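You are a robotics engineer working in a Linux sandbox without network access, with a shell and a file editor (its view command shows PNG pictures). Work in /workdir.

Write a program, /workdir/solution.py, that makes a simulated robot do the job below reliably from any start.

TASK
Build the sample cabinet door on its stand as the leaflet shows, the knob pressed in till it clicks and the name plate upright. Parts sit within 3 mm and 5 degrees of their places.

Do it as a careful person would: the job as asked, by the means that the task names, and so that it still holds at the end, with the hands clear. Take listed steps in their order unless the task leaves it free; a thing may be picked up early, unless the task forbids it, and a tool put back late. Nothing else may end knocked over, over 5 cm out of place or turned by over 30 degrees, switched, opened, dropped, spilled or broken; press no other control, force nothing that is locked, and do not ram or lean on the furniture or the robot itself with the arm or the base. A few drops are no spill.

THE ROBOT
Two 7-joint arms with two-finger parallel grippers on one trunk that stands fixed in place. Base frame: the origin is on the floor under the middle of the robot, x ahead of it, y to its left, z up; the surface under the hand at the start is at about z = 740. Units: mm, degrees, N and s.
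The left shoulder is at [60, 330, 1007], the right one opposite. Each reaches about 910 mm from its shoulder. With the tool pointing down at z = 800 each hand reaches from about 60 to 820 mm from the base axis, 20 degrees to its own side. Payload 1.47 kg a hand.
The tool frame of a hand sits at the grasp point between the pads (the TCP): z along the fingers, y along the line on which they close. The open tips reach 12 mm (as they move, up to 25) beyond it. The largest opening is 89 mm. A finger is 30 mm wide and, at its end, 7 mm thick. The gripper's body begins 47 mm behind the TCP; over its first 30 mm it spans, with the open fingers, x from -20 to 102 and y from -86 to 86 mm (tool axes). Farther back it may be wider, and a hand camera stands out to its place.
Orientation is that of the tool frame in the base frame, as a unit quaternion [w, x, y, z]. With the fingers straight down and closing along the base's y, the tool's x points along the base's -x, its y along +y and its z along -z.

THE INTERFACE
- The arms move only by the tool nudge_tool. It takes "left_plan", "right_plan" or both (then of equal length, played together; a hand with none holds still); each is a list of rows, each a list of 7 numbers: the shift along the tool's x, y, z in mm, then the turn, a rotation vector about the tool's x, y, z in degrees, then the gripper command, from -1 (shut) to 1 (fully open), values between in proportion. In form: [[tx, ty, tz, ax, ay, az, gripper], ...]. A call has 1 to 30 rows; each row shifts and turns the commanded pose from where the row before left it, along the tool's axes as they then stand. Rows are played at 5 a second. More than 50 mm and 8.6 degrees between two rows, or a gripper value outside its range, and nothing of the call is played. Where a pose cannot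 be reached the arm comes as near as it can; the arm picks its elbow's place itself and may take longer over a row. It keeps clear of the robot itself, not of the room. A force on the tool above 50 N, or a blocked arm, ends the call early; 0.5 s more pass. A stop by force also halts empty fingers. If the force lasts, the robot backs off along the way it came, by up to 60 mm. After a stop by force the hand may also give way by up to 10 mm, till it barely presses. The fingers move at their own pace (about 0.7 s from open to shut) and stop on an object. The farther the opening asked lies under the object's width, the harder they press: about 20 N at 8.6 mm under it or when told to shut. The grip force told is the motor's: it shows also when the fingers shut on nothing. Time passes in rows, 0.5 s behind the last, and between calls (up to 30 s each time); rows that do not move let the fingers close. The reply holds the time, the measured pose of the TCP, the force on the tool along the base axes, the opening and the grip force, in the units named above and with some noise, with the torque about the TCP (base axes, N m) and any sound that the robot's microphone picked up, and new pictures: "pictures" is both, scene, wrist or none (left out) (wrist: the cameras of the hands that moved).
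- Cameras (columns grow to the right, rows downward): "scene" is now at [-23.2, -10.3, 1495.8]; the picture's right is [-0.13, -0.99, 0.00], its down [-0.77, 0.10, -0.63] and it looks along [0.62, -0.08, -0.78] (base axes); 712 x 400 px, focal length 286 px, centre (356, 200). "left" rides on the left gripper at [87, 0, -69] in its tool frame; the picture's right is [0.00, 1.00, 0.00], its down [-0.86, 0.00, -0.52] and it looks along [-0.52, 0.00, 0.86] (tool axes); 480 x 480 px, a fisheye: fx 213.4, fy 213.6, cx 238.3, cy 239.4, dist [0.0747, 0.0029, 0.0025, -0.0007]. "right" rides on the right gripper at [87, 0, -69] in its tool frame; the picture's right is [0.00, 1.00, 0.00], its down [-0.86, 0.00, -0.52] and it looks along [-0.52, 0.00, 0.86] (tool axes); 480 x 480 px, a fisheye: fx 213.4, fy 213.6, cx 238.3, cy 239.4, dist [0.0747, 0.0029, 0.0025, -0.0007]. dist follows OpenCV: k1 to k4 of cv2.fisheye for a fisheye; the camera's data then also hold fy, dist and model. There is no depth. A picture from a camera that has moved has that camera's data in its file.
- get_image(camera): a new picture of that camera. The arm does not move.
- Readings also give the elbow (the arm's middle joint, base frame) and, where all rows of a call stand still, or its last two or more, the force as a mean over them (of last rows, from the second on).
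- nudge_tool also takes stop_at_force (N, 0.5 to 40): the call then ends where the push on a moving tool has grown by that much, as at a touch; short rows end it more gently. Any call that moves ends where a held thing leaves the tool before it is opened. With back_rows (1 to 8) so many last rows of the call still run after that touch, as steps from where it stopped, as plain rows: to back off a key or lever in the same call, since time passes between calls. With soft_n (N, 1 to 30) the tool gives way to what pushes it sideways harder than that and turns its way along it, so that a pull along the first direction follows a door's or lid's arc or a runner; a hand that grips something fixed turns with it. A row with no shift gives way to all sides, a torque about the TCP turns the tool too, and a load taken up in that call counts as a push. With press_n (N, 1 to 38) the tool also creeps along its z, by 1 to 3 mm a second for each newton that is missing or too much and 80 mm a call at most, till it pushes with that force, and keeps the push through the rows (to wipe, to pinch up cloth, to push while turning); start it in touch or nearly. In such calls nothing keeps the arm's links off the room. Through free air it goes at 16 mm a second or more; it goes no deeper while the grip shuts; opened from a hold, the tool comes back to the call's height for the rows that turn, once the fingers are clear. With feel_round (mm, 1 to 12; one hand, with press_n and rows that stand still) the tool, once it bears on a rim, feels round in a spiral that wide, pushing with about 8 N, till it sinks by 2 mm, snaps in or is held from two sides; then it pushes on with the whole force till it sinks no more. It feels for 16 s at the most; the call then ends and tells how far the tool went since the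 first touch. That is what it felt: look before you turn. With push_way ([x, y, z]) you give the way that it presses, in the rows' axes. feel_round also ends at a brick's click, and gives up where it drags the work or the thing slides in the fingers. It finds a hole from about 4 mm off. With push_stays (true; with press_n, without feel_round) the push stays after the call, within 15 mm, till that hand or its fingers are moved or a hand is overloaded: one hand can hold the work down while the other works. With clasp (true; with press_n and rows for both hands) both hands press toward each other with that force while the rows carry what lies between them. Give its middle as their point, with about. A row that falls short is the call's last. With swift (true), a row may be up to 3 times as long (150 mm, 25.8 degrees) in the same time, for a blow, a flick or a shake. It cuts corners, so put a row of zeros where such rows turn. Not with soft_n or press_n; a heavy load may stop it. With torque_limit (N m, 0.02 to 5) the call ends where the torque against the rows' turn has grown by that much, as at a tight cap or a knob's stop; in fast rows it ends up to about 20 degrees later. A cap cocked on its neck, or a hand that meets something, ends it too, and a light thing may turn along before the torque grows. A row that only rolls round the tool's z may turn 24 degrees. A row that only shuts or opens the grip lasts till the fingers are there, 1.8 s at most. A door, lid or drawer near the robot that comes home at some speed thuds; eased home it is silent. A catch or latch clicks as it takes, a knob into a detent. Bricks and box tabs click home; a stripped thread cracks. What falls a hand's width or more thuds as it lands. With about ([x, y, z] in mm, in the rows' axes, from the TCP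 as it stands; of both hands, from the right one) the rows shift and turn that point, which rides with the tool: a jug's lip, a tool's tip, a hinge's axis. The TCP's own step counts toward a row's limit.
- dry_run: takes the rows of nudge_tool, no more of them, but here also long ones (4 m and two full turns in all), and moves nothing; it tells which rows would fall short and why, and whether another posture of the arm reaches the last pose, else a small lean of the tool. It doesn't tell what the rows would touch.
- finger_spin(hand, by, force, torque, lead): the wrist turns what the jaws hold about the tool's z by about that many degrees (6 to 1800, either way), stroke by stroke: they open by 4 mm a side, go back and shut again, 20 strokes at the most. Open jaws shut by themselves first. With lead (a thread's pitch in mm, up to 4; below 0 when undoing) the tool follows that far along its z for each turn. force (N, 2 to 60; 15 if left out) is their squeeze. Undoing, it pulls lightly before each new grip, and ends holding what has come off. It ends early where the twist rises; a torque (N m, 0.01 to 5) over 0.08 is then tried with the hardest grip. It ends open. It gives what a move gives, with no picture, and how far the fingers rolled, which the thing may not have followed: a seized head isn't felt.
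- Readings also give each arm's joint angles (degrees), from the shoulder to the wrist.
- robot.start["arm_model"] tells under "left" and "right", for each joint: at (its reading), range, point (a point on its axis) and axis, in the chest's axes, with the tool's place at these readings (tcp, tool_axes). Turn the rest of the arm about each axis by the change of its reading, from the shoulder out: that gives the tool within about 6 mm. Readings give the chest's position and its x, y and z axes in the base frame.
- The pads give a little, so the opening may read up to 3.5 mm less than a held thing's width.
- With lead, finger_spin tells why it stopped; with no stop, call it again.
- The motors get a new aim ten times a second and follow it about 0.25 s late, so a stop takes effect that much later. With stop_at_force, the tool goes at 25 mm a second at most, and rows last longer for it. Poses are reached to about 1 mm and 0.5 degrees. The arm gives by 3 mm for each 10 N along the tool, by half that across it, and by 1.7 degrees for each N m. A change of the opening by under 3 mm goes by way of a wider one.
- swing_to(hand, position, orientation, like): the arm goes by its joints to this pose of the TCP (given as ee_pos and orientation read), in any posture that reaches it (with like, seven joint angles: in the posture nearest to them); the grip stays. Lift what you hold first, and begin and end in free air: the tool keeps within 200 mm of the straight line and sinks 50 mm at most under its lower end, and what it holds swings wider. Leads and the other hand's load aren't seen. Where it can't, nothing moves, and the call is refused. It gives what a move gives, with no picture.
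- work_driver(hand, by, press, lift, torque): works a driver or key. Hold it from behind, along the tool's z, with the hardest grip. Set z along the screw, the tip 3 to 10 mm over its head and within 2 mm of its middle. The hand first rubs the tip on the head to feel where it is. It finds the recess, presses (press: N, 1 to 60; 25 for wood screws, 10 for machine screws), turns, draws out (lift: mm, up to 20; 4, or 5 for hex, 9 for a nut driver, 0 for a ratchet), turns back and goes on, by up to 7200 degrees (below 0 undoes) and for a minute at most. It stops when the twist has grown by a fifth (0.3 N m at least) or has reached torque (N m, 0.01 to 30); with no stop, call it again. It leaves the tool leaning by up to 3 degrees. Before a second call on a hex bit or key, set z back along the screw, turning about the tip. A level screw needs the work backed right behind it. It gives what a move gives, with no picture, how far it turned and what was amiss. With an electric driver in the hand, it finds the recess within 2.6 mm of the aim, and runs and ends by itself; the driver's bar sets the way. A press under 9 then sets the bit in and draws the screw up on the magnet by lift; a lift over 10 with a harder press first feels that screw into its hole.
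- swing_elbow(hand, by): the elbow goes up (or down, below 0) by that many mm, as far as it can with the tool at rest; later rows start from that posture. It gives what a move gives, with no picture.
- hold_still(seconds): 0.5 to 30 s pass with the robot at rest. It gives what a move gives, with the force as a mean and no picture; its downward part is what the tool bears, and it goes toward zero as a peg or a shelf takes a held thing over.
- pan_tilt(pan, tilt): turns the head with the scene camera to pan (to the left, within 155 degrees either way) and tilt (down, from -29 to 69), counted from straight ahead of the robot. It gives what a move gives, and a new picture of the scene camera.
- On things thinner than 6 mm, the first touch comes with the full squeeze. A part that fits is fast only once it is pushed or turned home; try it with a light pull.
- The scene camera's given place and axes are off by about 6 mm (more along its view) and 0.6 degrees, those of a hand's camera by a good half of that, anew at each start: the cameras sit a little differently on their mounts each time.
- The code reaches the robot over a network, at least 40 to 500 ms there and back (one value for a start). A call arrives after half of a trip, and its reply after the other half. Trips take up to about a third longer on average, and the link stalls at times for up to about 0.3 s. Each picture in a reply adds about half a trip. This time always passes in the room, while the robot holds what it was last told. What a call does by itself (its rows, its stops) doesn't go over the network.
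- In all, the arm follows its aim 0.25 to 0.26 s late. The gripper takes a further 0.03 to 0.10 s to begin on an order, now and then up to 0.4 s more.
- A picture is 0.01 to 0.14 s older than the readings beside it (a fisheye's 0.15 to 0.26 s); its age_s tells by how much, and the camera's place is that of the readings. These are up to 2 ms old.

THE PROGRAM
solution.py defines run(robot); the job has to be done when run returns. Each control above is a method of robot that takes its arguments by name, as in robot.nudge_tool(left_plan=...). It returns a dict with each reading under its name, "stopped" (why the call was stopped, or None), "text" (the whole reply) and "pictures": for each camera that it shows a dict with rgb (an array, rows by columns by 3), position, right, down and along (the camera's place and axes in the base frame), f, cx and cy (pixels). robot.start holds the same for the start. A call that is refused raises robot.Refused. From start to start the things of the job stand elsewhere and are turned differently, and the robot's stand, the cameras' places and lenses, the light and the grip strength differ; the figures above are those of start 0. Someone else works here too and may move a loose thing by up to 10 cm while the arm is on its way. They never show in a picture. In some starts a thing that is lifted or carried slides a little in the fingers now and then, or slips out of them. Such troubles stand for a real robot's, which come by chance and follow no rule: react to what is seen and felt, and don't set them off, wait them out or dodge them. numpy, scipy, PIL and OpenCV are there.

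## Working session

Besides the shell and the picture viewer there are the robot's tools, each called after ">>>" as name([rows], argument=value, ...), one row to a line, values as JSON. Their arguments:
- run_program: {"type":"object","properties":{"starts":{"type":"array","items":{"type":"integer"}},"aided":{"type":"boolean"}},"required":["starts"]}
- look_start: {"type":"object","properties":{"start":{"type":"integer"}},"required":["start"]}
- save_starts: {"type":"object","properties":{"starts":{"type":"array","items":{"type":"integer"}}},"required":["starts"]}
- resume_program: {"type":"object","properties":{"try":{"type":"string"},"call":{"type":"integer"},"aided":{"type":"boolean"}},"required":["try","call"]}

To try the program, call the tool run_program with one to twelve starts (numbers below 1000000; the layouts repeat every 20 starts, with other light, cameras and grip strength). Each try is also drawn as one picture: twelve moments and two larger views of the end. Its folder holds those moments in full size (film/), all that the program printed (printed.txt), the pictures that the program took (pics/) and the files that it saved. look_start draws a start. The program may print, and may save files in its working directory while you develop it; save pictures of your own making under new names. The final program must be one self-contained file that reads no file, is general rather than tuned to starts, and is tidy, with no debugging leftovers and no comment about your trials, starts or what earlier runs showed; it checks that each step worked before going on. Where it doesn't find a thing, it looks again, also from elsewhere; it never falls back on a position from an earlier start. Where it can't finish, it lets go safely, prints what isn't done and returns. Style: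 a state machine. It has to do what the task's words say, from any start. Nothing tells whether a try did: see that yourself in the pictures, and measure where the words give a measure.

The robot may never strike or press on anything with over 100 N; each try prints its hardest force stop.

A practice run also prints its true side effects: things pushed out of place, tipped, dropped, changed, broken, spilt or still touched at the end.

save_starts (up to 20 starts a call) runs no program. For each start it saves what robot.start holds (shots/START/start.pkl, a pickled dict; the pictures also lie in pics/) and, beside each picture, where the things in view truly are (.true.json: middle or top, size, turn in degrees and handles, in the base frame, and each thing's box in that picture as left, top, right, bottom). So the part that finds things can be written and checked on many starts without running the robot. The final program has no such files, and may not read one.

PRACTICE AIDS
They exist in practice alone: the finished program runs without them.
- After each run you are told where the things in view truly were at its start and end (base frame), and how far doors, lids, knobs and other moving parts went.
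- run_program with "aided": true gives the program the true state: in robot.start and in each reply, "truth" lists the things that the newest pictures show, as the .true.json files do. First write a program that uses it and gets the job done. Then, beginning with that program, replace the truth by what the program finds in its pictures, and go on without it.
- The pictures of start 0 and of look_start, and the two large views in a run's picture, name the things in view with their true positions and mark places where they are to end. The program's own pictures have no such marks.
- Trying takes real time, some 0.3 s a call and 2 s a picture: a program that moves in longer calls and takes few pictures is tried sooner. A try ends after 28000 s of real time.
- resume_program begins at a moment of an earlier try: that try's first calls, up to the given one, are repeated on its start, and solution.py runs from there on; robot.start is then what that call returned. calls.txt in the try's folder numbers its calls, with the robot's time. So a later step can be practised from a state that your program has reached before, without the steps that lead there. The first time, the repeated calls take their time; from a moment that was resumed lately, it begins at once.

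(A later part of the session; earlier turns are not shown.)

```bash
cd /workdir/dev; cat head.py geo.py shapes.py rig.py aid.py mk.sh
```

```text
"""Builds the sample cabinet door on its stand.

The program keeps a model of the bench made of boxes. It finds the things in pictures,
plans every grasp and arm motion against that model, looks again before each grasp and
each joint, and makes the joints by touch.
"""
from collections import namedtuple
from itertools import product

import cv2
import numpy as np
from scipy import ndimage
from scipy.sparse.csgraph import dijkstra
from scipy.spatial.transform import Rotation


# ---------------------------------------------------------------- geometry

X, Y, Z = np.eye(3)


def vec(*a):
    return np.array(a, float)


def norm(v):
    return np.linalg.norm(v, axis=-1)


def unit(v):
    return v / (norm(v)[..., None] + 1e-12)


def rot(axis, deg=1.0):
    """Matrix of the rotation vector axis * deg, in degrees."""
    return cv2.Rodrigues(np.radians(np.asarray(axis, float) * deg))[0]


def rotvec(R):
    return Rotation.from_matrix(R).as_rotvec(degrees=True)


def spins(axis, deg):
    """Rotation matrices about one axis (or one axis each) for an array of angles."""
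    return Rotation.from_rotvec(np.radians(deg)[:, None] * axis).as_matrix()


def turned(R, v):
    return (R @ v[..., None])[..., 0]


def back(R):
    return np.swapaxes(R, -1, -2)


def angle_about(axis, u, v):
    """The turn about axis that takes u toward v."""
    across = (u * v).sum(-1) - (axis * u).sum(-1) * (axis * v).sum(-1)
    return np.degrees(np.arctan2((axis * np.cross(u, v)).sum(-1), across))


def pose(p=(0, 0, 0), R=None):
    T = np.eye(4)
    T[:3, 3] = p
    if R is not None:
        T[:3, :3] = R
    return T


def inv(T):
    return pose(-T[:3, :3].T @ T[:3, 3], T[:3, :3].T)


def apply(T, P):
    return P @ T[:3, :3].T + T[:3, 3]


def shifted(T, d):
    return pose(T[:3, 3] + d, T[:3, :3])


def pivot(point, axis, deg):
    """The motion that turns about an axis through a point."""
    R = rot(axis, deg)
    return pose(point - R @ point, R)


def flat_pose(x, y, z, yaw):
    return pose((x, y, z), rot(Z, yaw))


def yaw_of(T):
    return np.degrees(np.arctan2(T[1, 0], T[0, 0]))


def gap(A, B):
    """Distance (mm) and angle (degrees) between two poses."""
    c = (np.trace(A[:3, :3].T @ B[:3, :3]) - 1) / 2
    return norm(A[:3, 3] - B[:3, 3]), np.degrees(np.arccos(np.clip(c, -1, 1)))


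def blend(A, B, t):
    turn = rotvec(A[:3, :3].T @ B[:3, :3])
    return pose(A[:3, 3] + t * (B[:3, 3] - A[:3, 3]), A[:3, :3] @ rot(turn, t))


def sweep(T, d, step=8.0):
    """The poses that T passes through on a shift by d."""
    return np.array([shifted(T, d * t) for t in np.linspace(0, 1, int(norm(d) / step) + 2)])


def tool_pose(p, z, x):
    """Tool frame at p with the fingers along z and the camera's side toward x."""
    z = unit(np.asarray(z, float))
    x = unit(x - z * (x @ z))
    return pose(p, np.column_stack([x, np.cross(z, x), z]))


def downward(p, yaw, lean=0.0):
    """Tool pose with the fingers down; at yaw 0 the camera is on the robot's side."""
    return pose(p, rot(Z, yaw) @ rot(Y, 180 - lean))


def box(x0, x1, y0, y1, z0, z1):
    return np.array([[x0, y0, z0], [x1, y1, z1]], float)


def centred(sx, sy, z0, z1, x=0.0, y=0.0):
    return box(x - sx / 2, x + sx / 2, y - sy / 2, y + sy / 2, z0, z1)


def corners(b):
    return np.array([[b[i, 0], b[j, 1], b[k, 2]] for i in (0, 1) for j in (0, 1) for k in (0, 1)])


def solids(T, boxes):
    """Boxes at each of these poses, as rows: middle, three axes, half sizes."""
    T, boxes = np.reshape(T, (-1, 1, 4, 4)), np.reshape(boxes, (-1, 2, 3))
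    out = np.empty((len(T), len(boxes), 5, 3))
    out[:, :, 0] = turned(T[..., :3, :3], boxes.mean(1)) + T[..., :3, 3]
    out[:, :, 1:4] = back(T[..., :3, :3])
    out[:, :, 4] = (boxes[:, 1] - boxes[:, 0]) / 2
    return out


def clearance(A, B, enough=40.0):
    """For each set of solids in A, its least gap from the solids B (by separating axes)."""
    least, each, A = np.full(len(A), enough), A.shape[1], A.reshape(-1, 5, 3)
    d = A[:, None, 0] - B[None, :, 0]
    outside = np.maximum(np.abs(np.einsum('abk,bik->abi', d, B[:, 1:4], optimize=True)) - B[:, 4], 0)
    i, j = np.nonzero(norm(outside) - norm(A[:, 4])[:, None] < enough)
    a, b = A[i], B[j]
    mixed = np.cross(a[:, 1:4, None], b[:, None, 1:4]).reshape(-1, 9, 3)
    axes = np.hstack([a[:, 1:4], b[:, 1:4], unit(mixed + 1e-6 * a[:, 1:2])])
    extent = sum((np.abs(axes @ back(s[:, 1:4])) * s[:, 4:]).sum(2) for s in (a, b))
    np.minimum.at(least, i // each, (np.abs(turned(axes, d[i, j])) - extent).max(1))
    return least


def unhidden(eye, P, blocks):
    """Which points can be seen from the eye past these solids."""
    clear = np.ones(len(P), bool)
    for s in blocks:
        origin, D = s[1:4] @ (eye - s[0]), (P - eye) @ s[1:4].T + 1e-9
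        t0, t1 = (-s[4] - origin) / D, (s[4] - origin) / D
        near, far = np.minimum(t0, t1).max(1), np.maximum(t0, t1).min(1)
        clear &= (near > far) | (far < 0) | (near > 1)
    return clear


# ---------------------------------------------------------------- the kit

TABLE = 740.0

# Colours as logarithms against the table's: brightness, red over blue, green over both. Middles, then spreads.
BROWN, WOOD, PAINT, BLACK, BRASS, BARE = range(6)
TONES = np.array([[(-0.25, 0.62, -0.035), (0.35, 0.14, 0.025)], [(0.05, 0.73, 0.04), (0.35, 0.12, 0.02)],
                  [(0.65, 0.36, 0.0), (0.4, 0.11, 0.025)], [(-1.8, 0.15, 0.0), (0.8, 0.4, 0.1)],
                  [(0.0, 1.5, 0.2), (0.8, 0.55, 0.15)], [(-0.1, 0.03, 0.0), (0.4, 0.12, 0.03)]], np.float32)

# Where a thing may be gripped: the point between the pads, the axis they close on, the
# width there, how far the tips go past that point, and how unwelcome that grip is.
Handle = namedtuple('Handle', 'point axis width beyond cost')


def outline(b, z):
    """The four edges of a box at height z."""
    c = [(b[0, 0], b[0, 1], z), (b[1, 0], b[0, 1], z), (b[1, 0], b[1, 1], z), (b[0, 0], b[1, 1], z)]
    return [(c[i], c[(i + 1) % 4]) for i in range(4)]


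def rim(sx, sy, z, x=0.0, y=0.0):
    return outline(centred(sx, sy, z, z, x, y), z)


def posts(b):
    """The four upright edges of a box."""
    return [(a, (a[0], a[1], b[1, 2])) for a, _ in outline(b, b[0, 2])]


def wire(b):
    return outline(b, b[0, 2]) + outline(b, b[1, 2]) + posts(b)


def ring(radius, z, sides=12):
    c = [(radius * np.cos(a), radius * np.sin(a), z) for a in np.arange(sides + 1) * 2 * np.pi / sides]
    return list(zip(c, c[1:]))


def tilts(axis, *angles):
    return [rot(axis, a) for a in angles]


class Shape:
    """A thing in its own frame.

    tones, boxes: what it is made of. lines: the edges that show. turns: the motions that leave it
    the same. rests: the ways it can lie on the table, of which the first `usual` are the likely ones.
    lays: the ways to set it down, where they are not the rests.
    """

    def __init__(self, tones, boxes, lines, handles=(), turns=(), rests=(np.eye(3),), usual=1, lays=None):
        self.tones, self.boxes, self.lines = tones, np.array(boxes), np.array(lines, float)
        self.handles, self.turns, self.rests, self.usual = handles, [np.eye(4), *turns], rests, usual
        self.lays, samples = lays or rests, []
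        for a, b in self.lines:
            length = norm(b - a)
            n, inset = int(np.sqrt(length) * 3), min(0.3, 1.2 / length)
            points = a + np.linspace(inset, 1 - inset, n)[:, None] * (b - a)
            samples.append(np.column_stack([points, np.tile(np.r_[unit(b - a), length / n], (n, 1))]))
        samples = np.vstack(samples)
        self.points, self.ways, self.spacing = samples[:, :3], samples[:, 3:6], samples[:, 6]
        self.corners = np.vstack([corners(b) for b in self.boxes])
        self.middle = (self.corners.min(0) + self.corners.max(0)) / 2
        self.radius = norm(self.corners - self.middle).max()

    def resting(self, R):
        """The pose, turned by R, in which the shape rests on the table with its middle over the origin."""
        x, y, _ = R @ self.middle
        return pose((-x, -y, TABLE - (self.corners @ R[2]).min()), R)

    def joined(self, other, seat):
        """This shape with another one set squarely into it."""
        boxes = [*self.boxes, *np.sort(apply(seat, other.boxes), axis=1)]
        return Shape(self.tones + other.tones, boxes, [*self.lines, *apply(seat, other.lines)])


def stile_shape(side, marks, turns):
    """A stile with its groove on this side along x."""
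    b = centred(38, 19, 0, 212)
    lines = wire(b) + [((19 * side, y, 0), (19 * side, y, 212)) for y in (-3.2, 3.2)] + marks
    handles = [Handle(vec(0, 0, z), axis, width, beyond, cost + extra)
               for z, cost in ((187, 0), (150, 1), (106, 1), (25, 3))
               for axis, width, beyond, extra in ((Y, 19, 12, 0), (X, 38, 5, 1.5))]
    return Shape([PAINT], [b], lines, handles, turns, tilts(X, 0, 90, 270, 180) + tilts(Y, 90, 270))


HALF_TURN = pose(R=rot(Z, 180))
MORTISE, SLOT, HOLE = 76.0, -42.0, pose((4.5, -9.5, 167.5), rot(X, 90))
STAND = Shape([BROWN], [centred(240, 130, 0, 32)],
              rim(240, 130, 32) + rim(70.4, 4.4, 32, 0, SLOT) + rim(38, 19, 32, -MORTISE, 10) + rim(38, 19, 32, MORTISE, 10))
PLAIN = stile_shape(1, [], [pivot(106 * Z, X, 180)])
DRILLED = stile_shape(-1, list(apply(HOLE, np.array(rim(7.5, 7.5, 0)))), [])
RAIL = Shape([PAINT, WOOD], [centred(114, 19, 0, 38), centred(130, 6, 0, 29)],
             wire(centred(114, 19, 0, 38)) + [((-57, y, 38), (57, y, 38)) for y in (-3.2, 3.2)],
             [Handle(vec(x, 0, z), Y, 19, 3, abs(x) / 15 + 4 * (z != 19)) for x in (0, -20, 20, -38, 38) for z in (19, 7, 31)]
             + [Handle(19 * Z, Z, 38, 0, 3)],
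             [HALF_TURN], tilts(X, 0, 180, 90), usual=2)
PANEL = Shape([PAINT], [centred(130, 6, 0, 132)], wire(centred(130, 6, 0, 132)),
              [Handle(vec(x, 0, 117), Y, 6, 13, abs(x) / 20) for x in (0, -25, 25)], [HALF_TURN], tilts(X, 90))
CROWN = Shape([PAINT] * 2, [centred(217, 45, 16, 23), centred(200, 28, 0, 16)], rim(217, 45, 23),
              [Handle(vec(x, 0, 18), Y, 45, beyond, abs(x) / 20 + cost) for x in (0, -35, 35) for beyond, cost in ((11, 0), (3, 3))],
              [HALF_TURN])
PLATE = Shape([BRASS], [centred(70, 4, 0, 50)], wire(centred(70, 4, 0, 50)), [Handle(41 * Z, X, 70, 10, 0)], rests=tilts(X, 90))
KNOB = Shape([BLACK] * 3, [centred(25, 25, 28.3, 36.7), centred(11, 11, 10, 11.6), centred(6.4, 6.4, 0.5, 28)],
             wire(centred(24.8, 24.8, 28.4, 36.6)) + rim(6.4, 6.4, 0.6) + posts(centred(6.4, 6.4, 0.6, 10)) + ring(7.4, 10.8)
             + [(a, (a[0], a[1], 28)) for a, _ in ring(4.5, 12, 4)],
             [Handle(z * Z, axis, 26, beyond, cost) for axis in (X, Y) for z, beyond, cost in ((34, 8, 0), (31, 2.5, 2))]
             + [Handle(33 * Z + out * np.cross(axis, Z), axis, 26, 3, 3) for axis in (X, Y) for out in (-9, 9)],
             [pose(R=R) for R in tilts(Z, 90, 180, 270)], tilts(X, 0, 180, 73, 90), usual=4, lays=tilts(X, 73, 112, 0))
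STILE_HOLDER = Shape([WOOD], [centred(130, 170, 0, 30)], rim(130, 170, 30))
PANEL_HOLDER = Shape([WOOD], [centred(148, 130, 0, 28)], rim(148, 130, 28))
LEAFLET = Shape([PAINT], [box(-212, 212, 0, 12, 0, 300)], [e for e in wire(box(-210, 210, 0, 0, 0, 297)) if e[0] != e[1]],
                rests=tilts(X, -27))

# The things by name, and for those that come in a holder, that holder and their places in it.
KIT = {'stand': STAND, 'stile holder': STILE_HOLDER, 'panel holder': PANEL_HOLDER, 'leaflet': LEAFLET,
       'crown': CROWN, 'lower rail': RAIL, 'upper rail': RAIL, 'knob': KNOB,
       'plain stile': PLAIN, 'drilled stile': DRILLED, 'panel': PANEL, 'name plate': PLATE}
PACKED = {'plain stile': ('stile holder', (33, 58, 8)), 'drilled stile': ('stile holder', (-33, 5, 8)),
          'panel': ('panel holder', (0, 35, 8)), 'name plate': ('panel holder', (0, -40, 8))}

# One joint: the part, its seat in the stand's frame (x to the viewer's right, y to the back), the way
# it goes in, how far it goes from first contact, and how much of that it may slide by itself.
Step = namedtuple('Step', 'part seat way travel slide')

STEPS = [Step('plain stile', pose((-MORTISE, 10, 10)), -Z, 22, 0),
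         Step('drilled stile', pose((MORTISE, 10, 10)), -Z, 22, 0),
         Step('lower rail', pose((0, 10, 32)), -Z, 190, 130),
         Step('panel', pose((0, 10, 61)), -Z, 161, 0),
         Step('upper rail', pose((0, 10, 222), rot(X, 180)), -Z, 38, 0),
         Step('crown', pose((0, 10, 214)), -Z, 8, 0),
         Step('knob', pose((MORTISE, 10, 10)) @ HOLE @ pose(-10 * Z), Y, 10, 0),
         Step('name plate', pose((0, SLOT, 10)), -Z, 22, 0)]


class Body:
    """A shape at a pose: in the base frame, or in the frame of the hand that holds it; None while unknown.

    It may sit in another body, its base. Each fit to pictures sets how much of its
    edges was in sight (seen) and how much of that was found there (found).
    """

    def __init__(self, shape, T=None, hand=None):
        self.shape, self.T, self.hand = shape, T, hand
        self.base, self.seat = None, None
        self.seen, self.found = 0.0, 0.0

    @property
    def support(self):
        return self.found / (self.seen + 2)

    @property
    def evidence(self):
        return self.found - 0.4 * self.seen

    @property
    def middle(self):
        return apply(self.T, self.shape.middle)

    def placed(self, tools):
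        return tools[self.hand] @ self.T if self.hand else self.T

    def solids(self, tools):
        return solids(self.placed(tools), self.shape.boxes)[0]


# ---------------------------------------------------------------- the robot

class Trouble(Exception):
    """A step did not go as planned."""


class Refusal(Trouble):
    """The robot did not take an order."""


class Rig:
    """The robot's controls, its latest readings, and how its cameras sit on their mounts."""

    def __init__(self, robot):
        self.robot, self.now = robot, robot.start
        chest = pose(self.now['chest position'], np.array(self.now['chest axes']).T)
        self.chains = {h: Chain(self.now['arm_model'][h], chest) for h in HANDS}
        self.orders = {h: 1.0 for h in HANDS}
        self.loads, self.sounds = {}, ''
        self.aims = {h: self.tool(h) for h in HANDS}
        self.mounts = {name: np.zeros(6) for name in (*HANDS, 'scene')}

    def call(self, control, **arguments):
        try:
            self.now = getattr(self.robot, control)(**arguments)
        except self.robot.Refused as refusal:
            raise Refusal(f'{control} was refused: {refusal}')
        self.sounds += str(self.now.get('heard') or '')
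        for hand, width in list(self.loads.items()):
            if self.opening(hand) < max(1.5, width - 6):
                del self.loads[hand]
                self.aims[hand] = self.tool(hand)
                raise Trouble(f'the {hand} hand lost its load')
        return self.now

    def clicked(self):
        return 'snap' in self.sounds or 'click' in self.sounds

    def tool(self, hand):
        w, x, y, z = self.now[f'{hand}_orientation']
        return pose(self.now[f'{hand}_ee_pos'], Rotation.from_quat([x, y, z, w]).as_matrix())

    def joints(self, hand):
        return vec(*self.now[f'{hand}_joint angles'])

    def opening(self, hand):
        return float(np.clip(self.now[f'{hand}_opening'], 0, WIDEST))

    def arm(self, hand):
        """The solids of one arm and its hand as they stand."""
        links = self.chains[hand].forward(self.joints(hand))[1][0]
        return np.vstack([solids(self.tool(hand), hand_boxes(self.opening(hand)))[0], links])

    def play(self, hand, steps, **options):
        rows = [[*map(float, step), self.orders[hand]] for step in steps]
        return self.call('nudge_tool', **{f'{hand}_plan': rows}, **options)

    def line(self, hand, T, step=20.0, **options):
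        """Moves the tool straight from its last aim to T. False if a force stopped it."""
        start = self.aims[hand]
        distance, angle = gap(start, T)
        n = int(max(distance / step, angle / 6)) + 1
        way = [blend(start, T, t) for t in np.linspace(0, 1, n + 1)]
        steps = [np.r_[D[:3, 3], rotvec(D[:3, :3])] for D in (inv(a) @ b for a, b in zip(way, way[1:]))]
        stopped = any(self.play(hand, steps[k:k + 30], **options)['stopped'] for k in range(0, n, 30))
        self.aims[hand] = self.tool(hand) if stopped else T
        return not stopped

    def shift(self, hand, d, step=20.0, **options):
        return self.line(hand, shifted(self.aims[hand], d), step, **options)

    def settle(self, hand, T, within=0.5):
        """Moves to T through free air, and corrects the aim till the tool reads as there."""
        self.line(hand, T)
        for _ in range(3):
            distance, angle = gap(self.tool(hand), T)
            if distance < within and angle < 0.25:
                break
            self.aims[hand] = blend(T, self.tool(hand), 0.8)
            self.line(hand, T)

    def swing(self, hand, T, q):
        """Goes by the joints to T in the posture q; where that is refused, by short straight moves along that way."""
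        x, y, z, w = Rotation.from_matrix(T[:3, :3]).as_quat()
        try:
            free = not self.call('swing_to', hand=hand, position=T[:3, 3].tolist(), orientation=[w, x, y, z], like=q.tolist())['stopped']
            self.aims[hand] = T
        except Refusal:
            log('  REFUSED', self.joints(hand), q, self.joints('left'), self.joints('right'))
            way = self.chains[hand].forward(np.linspace(self.joints(hand), q, 5))[0]
            free = all(self.line(hand, stop) for stop in (*way[1:-1], T))
        if not free or max(gap(self.tool(hand), T)) > 10:
            self.aims[hand] = self.tool(hand)
            raise Trouble(f'the {hand} arm was stopped on its way')

    def grip(self, hand, opening):
        self.loads.pop(hand, None)
        self.orders[hand] = float(np.clip(2 * opening / WIDEST - 1, -1, 1))
        self.play(hand, [np.zeros(6)])

    def press(self, hand, way, force, rows=5, **options):
        """Creeps along way till the tool pushes with this force."""
        way = self.tool(hand)[:3, :3].T @ way
        self.play(hand, np.zeros((rows, 6)), press_n=force, push_way=way.tolist(), **options)
        self.aims[hand] = self.tool(hand)

    def look(self, camera):
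        self.call('hold_still', seconds=0.5)
        return self.view(camera, self.robot.get_image(camera=camera)['pictures'][camera])

    def view(self, camera, data):
        blocks = [solids(self.tool(h), finger_boxes(self.opening(h)))[0] if h == camera else self.arm(h) for h in HANDS]
        return View(camera, data, self.mounts[camera], {h: self.tool(h) for h in HANDS}, np.vstack(blocks))




import pickle, traceback
np.set_printoptions(precision=2, suppress=True, linewidth=200)
SHOTS = []; LOG = open('log.txt', 'w'); _print = print
def log(*a):
    _print(*[np.round(x, 1 if isinstance(x, np.ndarray) else 2) if isinstance(x, (np.ndarray, float)) else x for x in a], file=LOG, flush=True)
def print(*a):
    log('PRINT', *a); _print(*a)
_call = Rig.call; _view = Rig.view; N = [0]
def call(self, control, **kw):
    try: return _call(self, control, **kw)
    finally:
        r = self.now
        ex = {k: v for k, v in r.items() if not k.startswith(('left_', 'right_', 'chest', 'head', 'stopped in')) and k not in ('text', 'time', 'truth', 'pictures') and v and 'allow' not in k}
        if 'as much as was asked' in str(ex.get('stopped')): del ex['stopped']
        if ex: log('   !', control, r['time'], {k[-30:]: (v[-110:] if isinstance(v, str) else v) for k, v in ex.items()})
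def look(self, camera):
    self.call('hold_still', seconds=0.5)
    g = self.robot.get_image(camera=camera); self.truth = g.get('truth')
    return self.view(camera, g['pictures'][camera])
def view(self, camera, data):
    v = _view(self, camera, data); tr = getattr(self, 'truth', None) or self.now.get('truth') or []; self.truth = None
    if isinstance(tr, dict): tr = tr['things']
    B = BUILDER[0].bench; names = {id(b): k for k, b in B.items()}
    SHOTS.append(dict(tag='/'.join(f.name for f in traceback.extract_stack()[-5:-1] if f.name not in ('look', 'run')), name=camera, data=data, tools=v.tools, blocks=v.blocks, truth=tr, time=self.now['time'],
                      joints={h: self.joints(h) for h in HANDS}, opening={h: self.opening(h) for h in HANDS}, model=self.robot.start.get('arm_model'),
                      mount=v.mount.copy(), bodies={k: (b.T, b.hand, b.base and names[id(b.base)], b.seat) for k, b in B.items()}))
    log('     #%d' % (len(SHOTS) - 1), camera, self.now['time'])
    return v
Rig.call, Rig.look, Rig.view = call, look, view
def rel(self, tag):
    D = inv(self.stand.T) @ self.rig.tool(self.hand) @ self.part.T @ inv(self.seat)
    log('  ', tag, apply(D, self.seat[:3, 3]) - self.seat[:3, 3], self.rig.now[self.hand + '_contact_force'])
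BUILDER = []
def run(robot):
    b = Builder(robot); BUILDER.append(b)
    try: experiment(b) if 'experiment' in globals() else b.run()
    finally: pickle.dump(SHOTS, open('shots.pkl', 'wb'))
cd /workdir/dev; cat head.py geo.py shapes.py kin.py plan.py vision.py find.py rig.py job.py > ../solution.py
if [ "$1" = final ]; then sed -i -E '/^ *(log|rel)\(/d; /#dev$/d' ../solution.py; else cat aid.py $@ >> ../solution.py; fi
python3 -m py_compile ../solution.py
```

```bash
cd /workdir/dev; cat vision.py find.py
```

```text
# ---------------------------------------------------------------- pictures and edge fitting

def grown(blocks, by):
    return blocks + vec(0, 0, 0, 0, by)[:, None]


class View:
    """One picture, its lens, where camera and hands were, and the robot's solids that stood in its way."""

    def __init__(self, name, data, mount, tools, blocks):
        self.name, self.mount, self.tools, self.blocks = name, mount, tools, blocks
        self.image = data['rgb'].astype(np.float32)
        self.light = 255 * (self.image / 255) ** 2.2
        self.given = pose(data['position'], np.column_stack([data['right'], data['down'], data['along']]))
        self.focal = vec(data['f'], data.get('fy', data['f']))
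        self.centre = vec(data['cx'], data['cy'])
        self.dist = data.get('dist')

    @property
    def T(self):
        return self.given @ pose(self.mount[:3], rot(self.mount[3:]))

    def pixel(self, C):
        """Pixels of points given in the camera's frame."""
        if self.dist is None:
            return self.centre + self.focal * C[..., :2] / np.maximum(C[..., 2:], 1.0)
        r = np.hypot(C[..., 0], C[..., 1]) + 1e-9
        a = np.arctan2(r, C[..., 2])
        k, s = self.dist, a * a
        scale = a * (1 + s * (k[0] + s * (k[1] + s * (k[2] + s * k[3])))) / r
        return self.centre + self.focal * C[..., :2] * scale[..., None]

    def project(self, P):
        return self.pixel(apply(inv(self.T), P))

    def inside(self, uv):
        """Which pixels show the room; a hand camera has a round picture with the palm at its foot."""
        h, w = self.image.shape[:2]
        ok = (uv > 3).all(-1) & (uv[..., 0] < w - 4) & (uv[..., 1] < h - 4)
        if self.dist is not None:
            ok &= (norm(uv - self.centre) < 258) & (uv[..., 1] < 362)
        return ok

    def sample(self, uv, image=None):
        image = self.image if image is None else image
        grid = uv.reshape(-1, uv.shape[-2], 2).astype(np.float32)
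        out = cv2.remap(image, grid, None, cv2.INTER_LINEAR, borderMode=cv2.BORDER_REPLICATE)
        return out.reshape(uv.shape[:-1] + image.shape[2:])

    def visible(self, P, bodies=()):
        """Which points are in the picture and hidden neither by these bodies nor by the robot."""
        blocks = [grown(self.blocks, 1.5)] + [grown(b.solids(self.tools), -0.15) for b in bodies]
        ok = self.inside(self.project(P))
        ok[ok] = unhidden(self.T[:3, 3], P[ok], np.vstack(blocks))
        return ok

    def on_outline(self, P, ways, body):
        """Which points of a body's edges have the background on one side of them."""
        eye, blocks = self.T[:3, 3], body.solids(self.tools)
        aside = 1.3 * unit(np.cross(P - eye, ways))
        return unhidden(eye, 2 * (P + aside) - eye, blocks) | unhidden(eye, 2 * (P - aside) - eye, blocks)


class Track:
    """The edges found in one view near those of one body."""

    KEPT = 3

    def __init__(self, view, body, others, reach):
        self.view, self.body = view, body
        shape, T = body.shape, body.placed(view.tools)
        P = apply(T, shape.points)
        uv = view.project(P)
        way = view.project(P + shape.ways @ T[:3, :3].T) - uv
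        size = norm(way)
        ok = view.visible(P, [body] + [b for b in others if b is not body]) & (size > 0.12)
        dark = shape.tones[0] == BLACK
        if dark:
            ok &= view.on_outline(P, shape.ways @ T[:3, :3].T, body)
        self.points, uv, way = shape.points[ok], uv[ok], unit(way[ok])
        self.weight = np.minimum(size[ok] * shape.spacing[ok] / 3, 1.0)
        self.normal = np.column_stack([-way[:, 1], way[:, 0]])
        if not ok.any():
            return
        self.zoom = view.focal[0] / norm(P[ok] - view.T[:3, 3]).mean()
        steps = np.arange(-reach - 1.5, reach + 1.51, 0.5)
        line = uv[:, None] + steps[:, None] * self.normal[:, None]
        profile = np.mean([view.sample(line + s * way[:, None], view.light) for s in (-1.5, -0.5, 0.5, 1.5)], axis=0)
        slope = norm(profile[:, 3:] - profile[:, :-3])
        level = norm(profile[:, 3:] + profile[:, :-3]) / 2
        steps = (steps[3:] + steps[:-3]) / 2
        a, b, c = slope[:, :-2], slope[:, 1:-1], slope[:, 2:]
        contrast = np.where((b > a) & (b >= c), 0.45 * b / (level[:, 1:-1] + (0.6 if dark else 10)), 0)
        place = steps[1:-1] + 0.25 * (a - c) / np.minimum(a - 2 * b + c, -1e-6)
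        best = np.argsort(-contrast, axis=1)[:, :self.KEPT]
        contrast = np.take_along_axis(contrast, best, 1)
        self.strength = np.clip((contrast - 0.025) / 0.1, 0, 1) * np.sqrt(contrast / (contrast[:, :1] + 1e-6))
        self.found = np.take_along_axis(place, best, 1) + (uv * self.normal).sum(1)[:, None]

    def linearise(self, scale):
        """Misses (px), weights, and their slopes by the body's and the camera's six motions."""
        view = self.view
        M = inv(view.T) @ self.body.placed(view.tools)
        C = apply(M, self.points)
        at = (view.pixel(C) * self.normal).sum(1)
        slope = np.column_stack([((view.pixel(C + 0.1 * e) * self.normal).sum(1) - at) * 10 for e in (X, Y, Z)])
        misses = self.found - at[:, None]
        weights = self.strength / (1 + (misses / scale) ** 2) ** 2
        pick = weights.argmax(1)[:, None]
        own = slope @ M[:3, :3]
        by_body = np.hstack([own, np.radians(np.cross(self.points, own))])
        by_camera = -np.hstack([slope, np.radians(np.cross(C, slope))])
        miss, weight = np.take_along_axis(misses, pick, 1)[:, 0], np.take_along_axis(weights, pick, 1)[:, 0]
        return miss, weight * self.weight, by_body, by_camera


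def fit(jobs, others=(), reaches=(6, 3, 2), mounts=()):
    """Moves bodies (and camera mounts) till their edges lie on those in the pictures.

    jobs: (body, views, motions); the columns of motions are the likely moves of the body in its own frame.
    """
    mount_moves = np.diag([3.0, 3.0, 4.0, 0.4, 0.4, 0.4])
    edges = np.cumsum([0] + [m.shape[1] for _, _, m in jobs] + [6] * len(mounts))
    spans = [slice(a, b) for a, b in zip(edges, edges[1:])]
    total = np.concatenate([np.zeros(edges[len(jobs)])] + [mount / np.diag(mount_moves) for mount in mounts])
    others = list(others) + [b for b, _, _ in jobs if b not in others]
    for reach in reaches:
        tracks = [(k, Track(v, b, others, reach)) for k, (b, views, _) in enumerate(jobs) for v in views]
        tracks = [(k, t) for k, t in tracks if len(t.points)]
        for scale in (reach * 0.7, reach * 0.5, reach * 0.4, reach * 0.4):
            H, g = np.eye(len(total)), -total
            for k, track in tracks:
                miss, weight, by_body, by_camera = track.linearise(scale)
                J = np.zeros((len(miss), len(total)))
                J[:, spans[k]] = by_body @ jobs[k][2]
                for mount, span in zip(mounts, spans[len(jobs):]):
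                    if mount is track.view.mount:
                        J[:, span] = by_camera @ mount_moves
                weight = weight / scale ** 2
                H, g = H + J.T @ (J * weight[:, None]), g + J.T @ (weight * miss)
            step = np.linalg.solve(H, g)
            total = total + step
            for (body, _, motions), span in zip(jobs, spans):
                move = motions @ step[span]
                body.T = body.T @ pose(move[:3], rot(move[3:]))
            for mount, span in zip(mounts, spans[len(jobs):]):
                mount += mount_moves @ step[span]
    for k, (body, _, _) in enumerate(jobs):
        mine = [t for n, t in tracks if n == k]
        body.seen = sum(t.weight.sum() for t in mine)
        body.found = sum(t.linearise(max(1.5, 1.1 * t.zoom))[1].sum() for t in mine)


def moves(T, shift, turn, centre=None):
    """Likely motions of a body at T: mm along and degrees about the axes of the frame that T is given in."""
    R, arm = T[:3, :3].T, np.zeros(3) if centre is None else T[:3, 3] - centre
    columns = [np.r_[R @ e, 0, 0, 0] * s for e, s in zip((X, Y, Z), shift) if s]
    columns += [np.r_[R @ np.radians(np.cross(e, arm)), R @ e] * a for e, a in zip((X, Y, Z), turn) if a]
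    return np.column_stack(columns)


def table_moves(body, shift=10.0, turn=6.0):
    """Likely motions of a body that rests on something level."""
    return moves(body.T, (shift, shift, 0), (0, 0, turn), body.middle)


# ---------------------------------------------------------------- finding things

BINS = 12


def open_sight(view, bodies):
    """A mask of the pixels that show neither the robot nor these bodies."""
    h, w = view.image.shape[:2]
    mask = view.inside(np.dstack(np.meshgrid(np.arange(w), np.arange(h))).astype(float)).astype(np.uint8)
    lattice = np.array(np.meshgrid(*[np.linspace(-1, 1, 5)] * 3)).reshape(3, -1).T
    for s in np.vstack([grown(view.blocks, 2.0)] + [b.solids(view.tools) for b in bodies]):
        C = apply(inv(view.T), s[0] + (lattice * s[4]) @ s[1:4])
        C = C[C[:, 2] > 0.2 * norm(C)]
        if len(C) > 2:
            cv2.fillConvexPoly(mask, cv2.convexHull(view.pixel(C).round().astype(np.int32)), 0)
    return mask


def tone(picture):
    r, g, b = np.moveaxis(np.log(picture + 6), -1, 0)
    return np.stack([(r + g + b) / 3, r - b, g - (r + b) / 2], -1)


def table_tone(view):
    """The table's colour in this picture: that of the bluer half of what shows of its middle."""
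    P = np.dstack(np.meshgrid(np.arange(220, 740, 8.0), np.arange(-550, 350, 8.0), TABLE)).reshape(-1, 3)
    P = P[view.visible(P)]
    if len(P) < 50:
        return vec(4.5, -0.5, 0.0)
    tones = tone(view.sample(view.project(P)[None])[0])
    return np.median(tones[tones[:, 1] < np.percentile(tones[:, 1], 10) + 0.2], axis=0)


def template(shape, rest, spacing):
    """What shows of a resting shape from above: points on its edges, their ways, points on its faces, their tones."""
    def along(length, fewest, most):
        n = int(np.clip(length / spacing, fewest, most))
        return (np.arange(n) + 0.5) / n

    edges, faces = [], []
    for a, b in apply(rest, shape.lines):
        if abs(unit(b - a)[2]) < 0.93:
            edges += [np.r_[a + t * (b - a), unit(b - a)] for t in along(norm(b - a), 2, 10)]
    for (low, high), colour in zip(shape.boxes, shape.tones):
        for k in np.nonzero(np.abs(rest[2, :3]) > 0.25)[0]:
            shares = [[float(rest[2, k] > 0)] if i == k else 0.1 + 0.8 * along(high[i] - low[i], 1, 5) for i in range(3)]
            faces += [np.r_[apply(rest, low + t * (high - low)), colour] for t in np.reshape(np.meshgrid(*shares), (3, -1)).T]
    blocks = grown(solids(rest, shape.boxes)[0], 0.4)
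    edges, faces = (rows[unhidden(Z * 1e5, rows[:, :3] + Z * 2, blocks)] for rows in map(np.array, (edges, faces)))
    return edges[:, :3], edges[:, 3:], faces[:, :3], faces[:, 3].astype(int)


class TopView:
    """Pictures laid onto level planes over a patch of the table, to search them for shapes."""

    def __init__(self, views, x, y, cell, hidden=(), blur=0):
        self.views, self.cell, self.blur = views, cell, blur
        self.xs, self.ys = np.arange(*x, cell), np.arange(*y, cell)
        self.masks = [open_sight(v, hidden) for v in views]
        self.tables = [table_tone(v).astype(np.float32) for v in views]
        self.layers = {}

    def layer(self, z):
        """At height z: how plainly an edge runs through each place (by direction, then in any), and each tone's match."""
        if z in self.layers:
            return self.layers[z]
        P = np.dstack(np.meshgrid(self.xs, self.ys, z, indexing='ij'))
        count = np.full(P.shape[:2], 0.02, np.float32)
        total = count * np.float32([0.35] * (BINS + 1) + [0.5] * len(TONES))[:, None, None]
        for view, mask, table in zip(self.views, self.masks, self.tables):
            C = apply(inv(view.T), P)
            uv = cv2.resize(view.pixel(C).astype(np.float32), None, fx=2, fy=2)
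            shown = cv2.erode(view.sample(uv, mask), np.ones((7, 7), np.uint8))[::2, ::2] * (C[..., 2] > 0)
            weight = (shown * 500.0 * max(view.T[2, 3] - z, 0) / (C * C).sum(2)).astype(np.float32)
            picture = tone(cv2.resize(view.sample(uv), P.shape[1::-1], interpolation=cv2.INTER_AREA)) - table
            gx, gy = (cv2.Sobel(picture[..., :2], -1, *order) / 4 for order in ((0, 1), (1, 0)))
            xx, yy, xy = (gx * gx).sum(2), (gy * gy).sum(2), (gx * gy).sum(2)
            strength = np.clip((np.sqrt(xx + yy) - 0.06) / 0.2, 0, 1)
            for k, a in enumerate(np.arange(BINS + 1, dtype=np.float32) * 2 * np.pi / BINS):
                match = (np.cos(a) * (yy - xx) - np.sin(a) * 2 * xy) / (xx + yy + 1e-6)
                edge = strength * np.clip((match - 0.55) / 0.3, 0, 1) if k < BINS else strength * 0.7
                total[k] += cv2.dilate(edge, np.ones((2 * self.blur + 1,) * 2, np.uint8)) * weight
            for k, (middle, spread) in enumerate(TONES):
                total[BINS + 1 + k] += weight / (1 + (np.maximum(np.abs(picture - middle) / spread - 0.7, 0) ** 2).sum(2)) ** 2
            count += weight
        self.layers[z] = total / count
        return self.layers[z]

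    def mean(self, P, channels, i, j):
        """The mean of the layers' channels under the points P, moved to each of the places i, j."""
        total = 0
        for (x, y, z), k in zip(P, channels):
            rows = np.clip(i + round(x / self.cell), 0, len(self.xs) - 1)
            columns = np.clip(j + round(y / self.cell), 0, len(self.ys) - 1)
            total = total + self.layer(4 * round(z / 4))[k].take(rows * len(self.ys) + columns)
        return total / len(P)

    def search(self, shape, rest, yaws, n=3):
        """The n best places of a shape that rests so, turned by one of these angles, as (score, pose)."""
        edges, ways, faces, tones = template(shape, rest, 2.5 * self.cell)
        best, turn = np.zeros((2, len(self.xs), len(self.ys)))
        i, j = np.indices(best.shape).reshape(2, -1)
        near = np.argsort(norm(faces[:, :2]))[:5]
        likely = ndimage.maximum_filter(self.mean(faces[near], BINS + 1 + tones[near], i, j).reshape(best.shape), 3).ravel()
        keep = np.argsort(-likely)[:20000]
        i, j = i[keep], j[keep]
        for yaw in yaws:
            R = rot(Z, yaw)
            bins = np.round((np.arctan2(ways[:, 1], ways[:, 0]) + np.radians(yaw)) / np.pi * BINS).astype(int) % BINS
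            score = self.mean(edges @ R.T, np.where(np.abs(ways[:, 2]) > 0.4, BINS, bins), i, j)
            score *= 0.25 + 0.75 * self.mean(faces @ R.T, BINS + 1 + tones, i, j)
            better = score > best[i, j]
            best[i[better], j[better]], turn[i[better], j[better]] = score[better], yaw
        smooth = best + 0.1 * cv2.blur(best, (5, 5))
        i, j = np.nonzero(smooth == ndimage.maximum_filter(smooth, 7))
        return [(best[i[k], j[k]], flat_pose(self.xs[i[k]], self.ys[j[k]], 0, turn[i[k], j[k]]) @ rest)
                for k in np.argsort(-smooth[i, j])[:n]]


def surroundings(body, views, others):
    """The top view of the patch within which someone may have moved a body."""
    radius = body.shape.radius
    return TopView(views, *(body.middle[:2, None] + vec(-1, 1) * (115 + radius)), min(2.5, radius / 15), others)


def bare_spots(views):
    """The places before the robot round which the pictures show nothing but table, nearest the middle first."""
    top = TopView(views, (180, 560), (-520, 380), 5)
    bare = np.pad(top.layer(TABLE)[BINS + 1 + BARE] > 0.6, 1)
    room = ndimage.distance_transform_edt(bare)[1:-1, 1:-1] * top.cell
    spots = [vec(top.xs[i], top.ys[j]) for i, j in np.argwhere(room > 60) if i % 8 == j % 8 == 0]
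    return sorted(spots, key=lambda spot: norm(spot - (380, 0)))


def locate(shape, top, others, rests, yaws=(0, 360)):
    """The body of this shape that best explains the pictures of a top view, or None."""
    steps = int((yaws[1] - yaws[0]) / min(15, np.degrees(1.5 * top.cell / shape.radius))) + 2
    hits = [hit for rest in rests for hit in top.search(shape, rest, np.linspace(*yaws, steps))]
    hits.sort(key=lambda hit: -hit[0])
    best, most = None, 0.0
    for score, T in hits[:8]:
        if score < max(0.3, 0.6 * hits[0][0]):
            break
        for turn in (0, 180) if yaws[1] - yaws[0] > 180 else (0,):
            body = Body(shape, pivot(apply(T, shape.middle), Z, turn) @ T)
            fit([(body, top.views, table_moves(body))], others, (7, 4, 2))
            crowded = any(clearance(body.solids({})[None], b.solids(top.views[0].tools))[0] < -6 for b in others)
            if body.evidence * score > most and not crowded:
                best, most = body, body.evidence * score
    return best


class Bench(dict):
    """The things on the bench by name, and what the pictures tell of their places."""

    def __init__(self):
        super().__init__({name: Body(shape) for name, shape in KIT.items()})
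        for name, (holder, place) in PACKED.items():
            self[name].base, self[name].seat = self[holder], pose(place)

    def known(self, *without):
        return [b for b in self.values() if b.T is not None and b not in without]

    def family(self, body):
        """The base that a body sits in, or the body itself, and then all that sits in that."""
        root = body.base or body
        return [root] + [b for b in self.values() if b.base is root]

    def whole(self, body):
        """A body's family as one new body."""
        root, *riders = self.family(body)
        shape = root.shape
        for rider in riders:
            shape = shape.joined(rider.shape, rider.seat)
        return Body(shape, root.T)

    def put(self, body, T):
        """Sets the pose of a body's family; None forgets it."""
        root, *riders = self.family(body)
        root.T = T
        for rider in riders:
            rider.T = None if T is None else T @ rider.seat

    def find(self, body, views, anyhow=False):
        """Searches for a body's family, near its place if it has one; anyhow: also in unlikely rests."""
        whole, others = self.whole(body), self.known(*self.family(body))
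        shape = whole.shape
        if whole.T is not None:
            top = surroundings(whole, views, others)
        elif shape is LEAFLET:
            top = TopView(views[:1], (550, 1080), (-520, 350), 6, others, blur=1)
        else:
            top = TopView(views, (150, 900), (-720, 480), *((4, others, 1) if shape.radius > 100 else (2.5, others)))
        rests = [shape.resting(R) for R in shape.rests[:None if anyhow else shape.usual]]
        found = locate(shape, top, others, rests, (-130, -50) if shape is LEAFLET else (0, 360))
        if found and found.support > 0.42:
            self.put(body, found.T)
            return True
        return False

    def follow(self, body, views):
        """Brings the place of a body's family up to date, also if it was moved. False if it is not to be seen."""
        whole, others = self.whole(body), self.known(*self.family(body))
        rest = shifted(whole.T, -whole.middle * (1, 1, 0))
        rival = locate(whole.shape, surroundings(whole, views, others), others, [rest], (-50, 50))
        fit([(whole, views, table_moves(whole, 3, 2))], others)
        if rival and rival.support > 0.5 and rival.evidence > 1.15 * whole.evidence + 2:
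            whole = rival
        if whole.support > 0.33:
            self.put(body, whole.T)
        self.last = whole  #dev
        return whole.support > 0.33

    def in_hand(self, part, anchor, views, width):
        """Fits a held part from where it was known to lie. True if it has plainly slid or swivelled since."""
        others, down = self.known(part), -views[0].tools[part.hand][2, :3]
        pads = pose((0, 0, tip_reach(width) - 10), rot(Y, np.degrees(np.arctan2(down[0], down[2]))))
        stay = Body(part.shape, anchor, part.hand)
        fit([(stay, views, moves(inv(pads) @ anchor, (0.8, 0.4, 0.8), (0.5, 0.6, 0.5), np.zeros(3)))], others, (3, 2))
        best, most = stay, 1.04 * stay.found + 1
        for slide in (2, 7, 13, 19) if part.shape is not KNOB or len(views) > 2 else ():
            for turn in (0, -5, 5, -11, 11, -18, 18):
                start = pose(slide * Z, rot(Y, turn)) @ inv(pads) @ anchor
                trial = Body(part.shape, pads @ start, part.hand)
                fit([(trial, views, moves(start, (1.2, 0.4, 2.5), (0.5, 3, 0.5), np.zeros(3)))], others, (6, 3, 2))
                distance, angle = gap(inv(anchor) @ pads, inv(trial.T) @ pads)
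                worth = trial.found * min(1, stay.seen / max(trial.seen, 1)) - 0.3 * (distance + angle)
                if worth > most:
                    best, most = trial, worth
        D = inv(pads) @ best.T @ inv(anchor) @ pads  #dev
        log('  held', D[:3, 3], rotvec(D[:3, :3]), best.support, stay.found, best.found, 'SLID' * (best is not stay))
        part.T = best.T
        return best is not stay

    def place_camera(self, view, body):
        """Corrects the camera's place for this one picture by a body whose place is known."""
        whole, view.mount = self.whole(body), view.mount.copy()
        old = view.mount.copy()  #dev
        fit([(whole, [view], table_moves(whole, 0.1, 0.05))], self.known(*self.family(body)), (5, 3, 2), [view.mount])
        log('  side', view.mount - old, whole.support, whole.seen)

    def sits(self, part, base, seat, views):
        """Whether the pictures show a part in this seat of a base. If so, it joins that family."""
        whole, trial, middle = self.whole(base), Body(part.shape, base.T @ seat), pose(part.shape.middle)
        jobs = [(whole, views, table_moves(whole, 2, 1)), (trial, views, moves(trial.T, (2, 2, 2), (1, 1, 1), trial.middle))]
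        fit(jobs, self.known(part, *self.family(base)), (4, 3, 2))
        distance, angle = gap(whole.T @ seat @ middle, trial.T @ middle)
        log('   sits', distance, angle, trial.support, trial.seen)
        if trial.support > 0.45 and distance < 4.5 and angle < 5:
            part.T, part.base, part.seat = base.T @ seat, base, seat
        return part.base is base

    def calibrate(self, views, mounts):
        """Fits the cameras' mounts and the things' places to all these pictures at once."""
        roots = [b for b in self.known(self['leaflet'], self['knob']) if not b.base and not b.hand]
        wholes = [self.whole(b) for b in roots]
        others = self.known(*[member for b in roots for member in self.family(b)])
        fit([(w, views, table_moves(w)) for w in wholes], others, (8, 5, 3, 2), mounts)
        for root, whole in zip(roots, wholes):
            self.put(root, whole.T)
```

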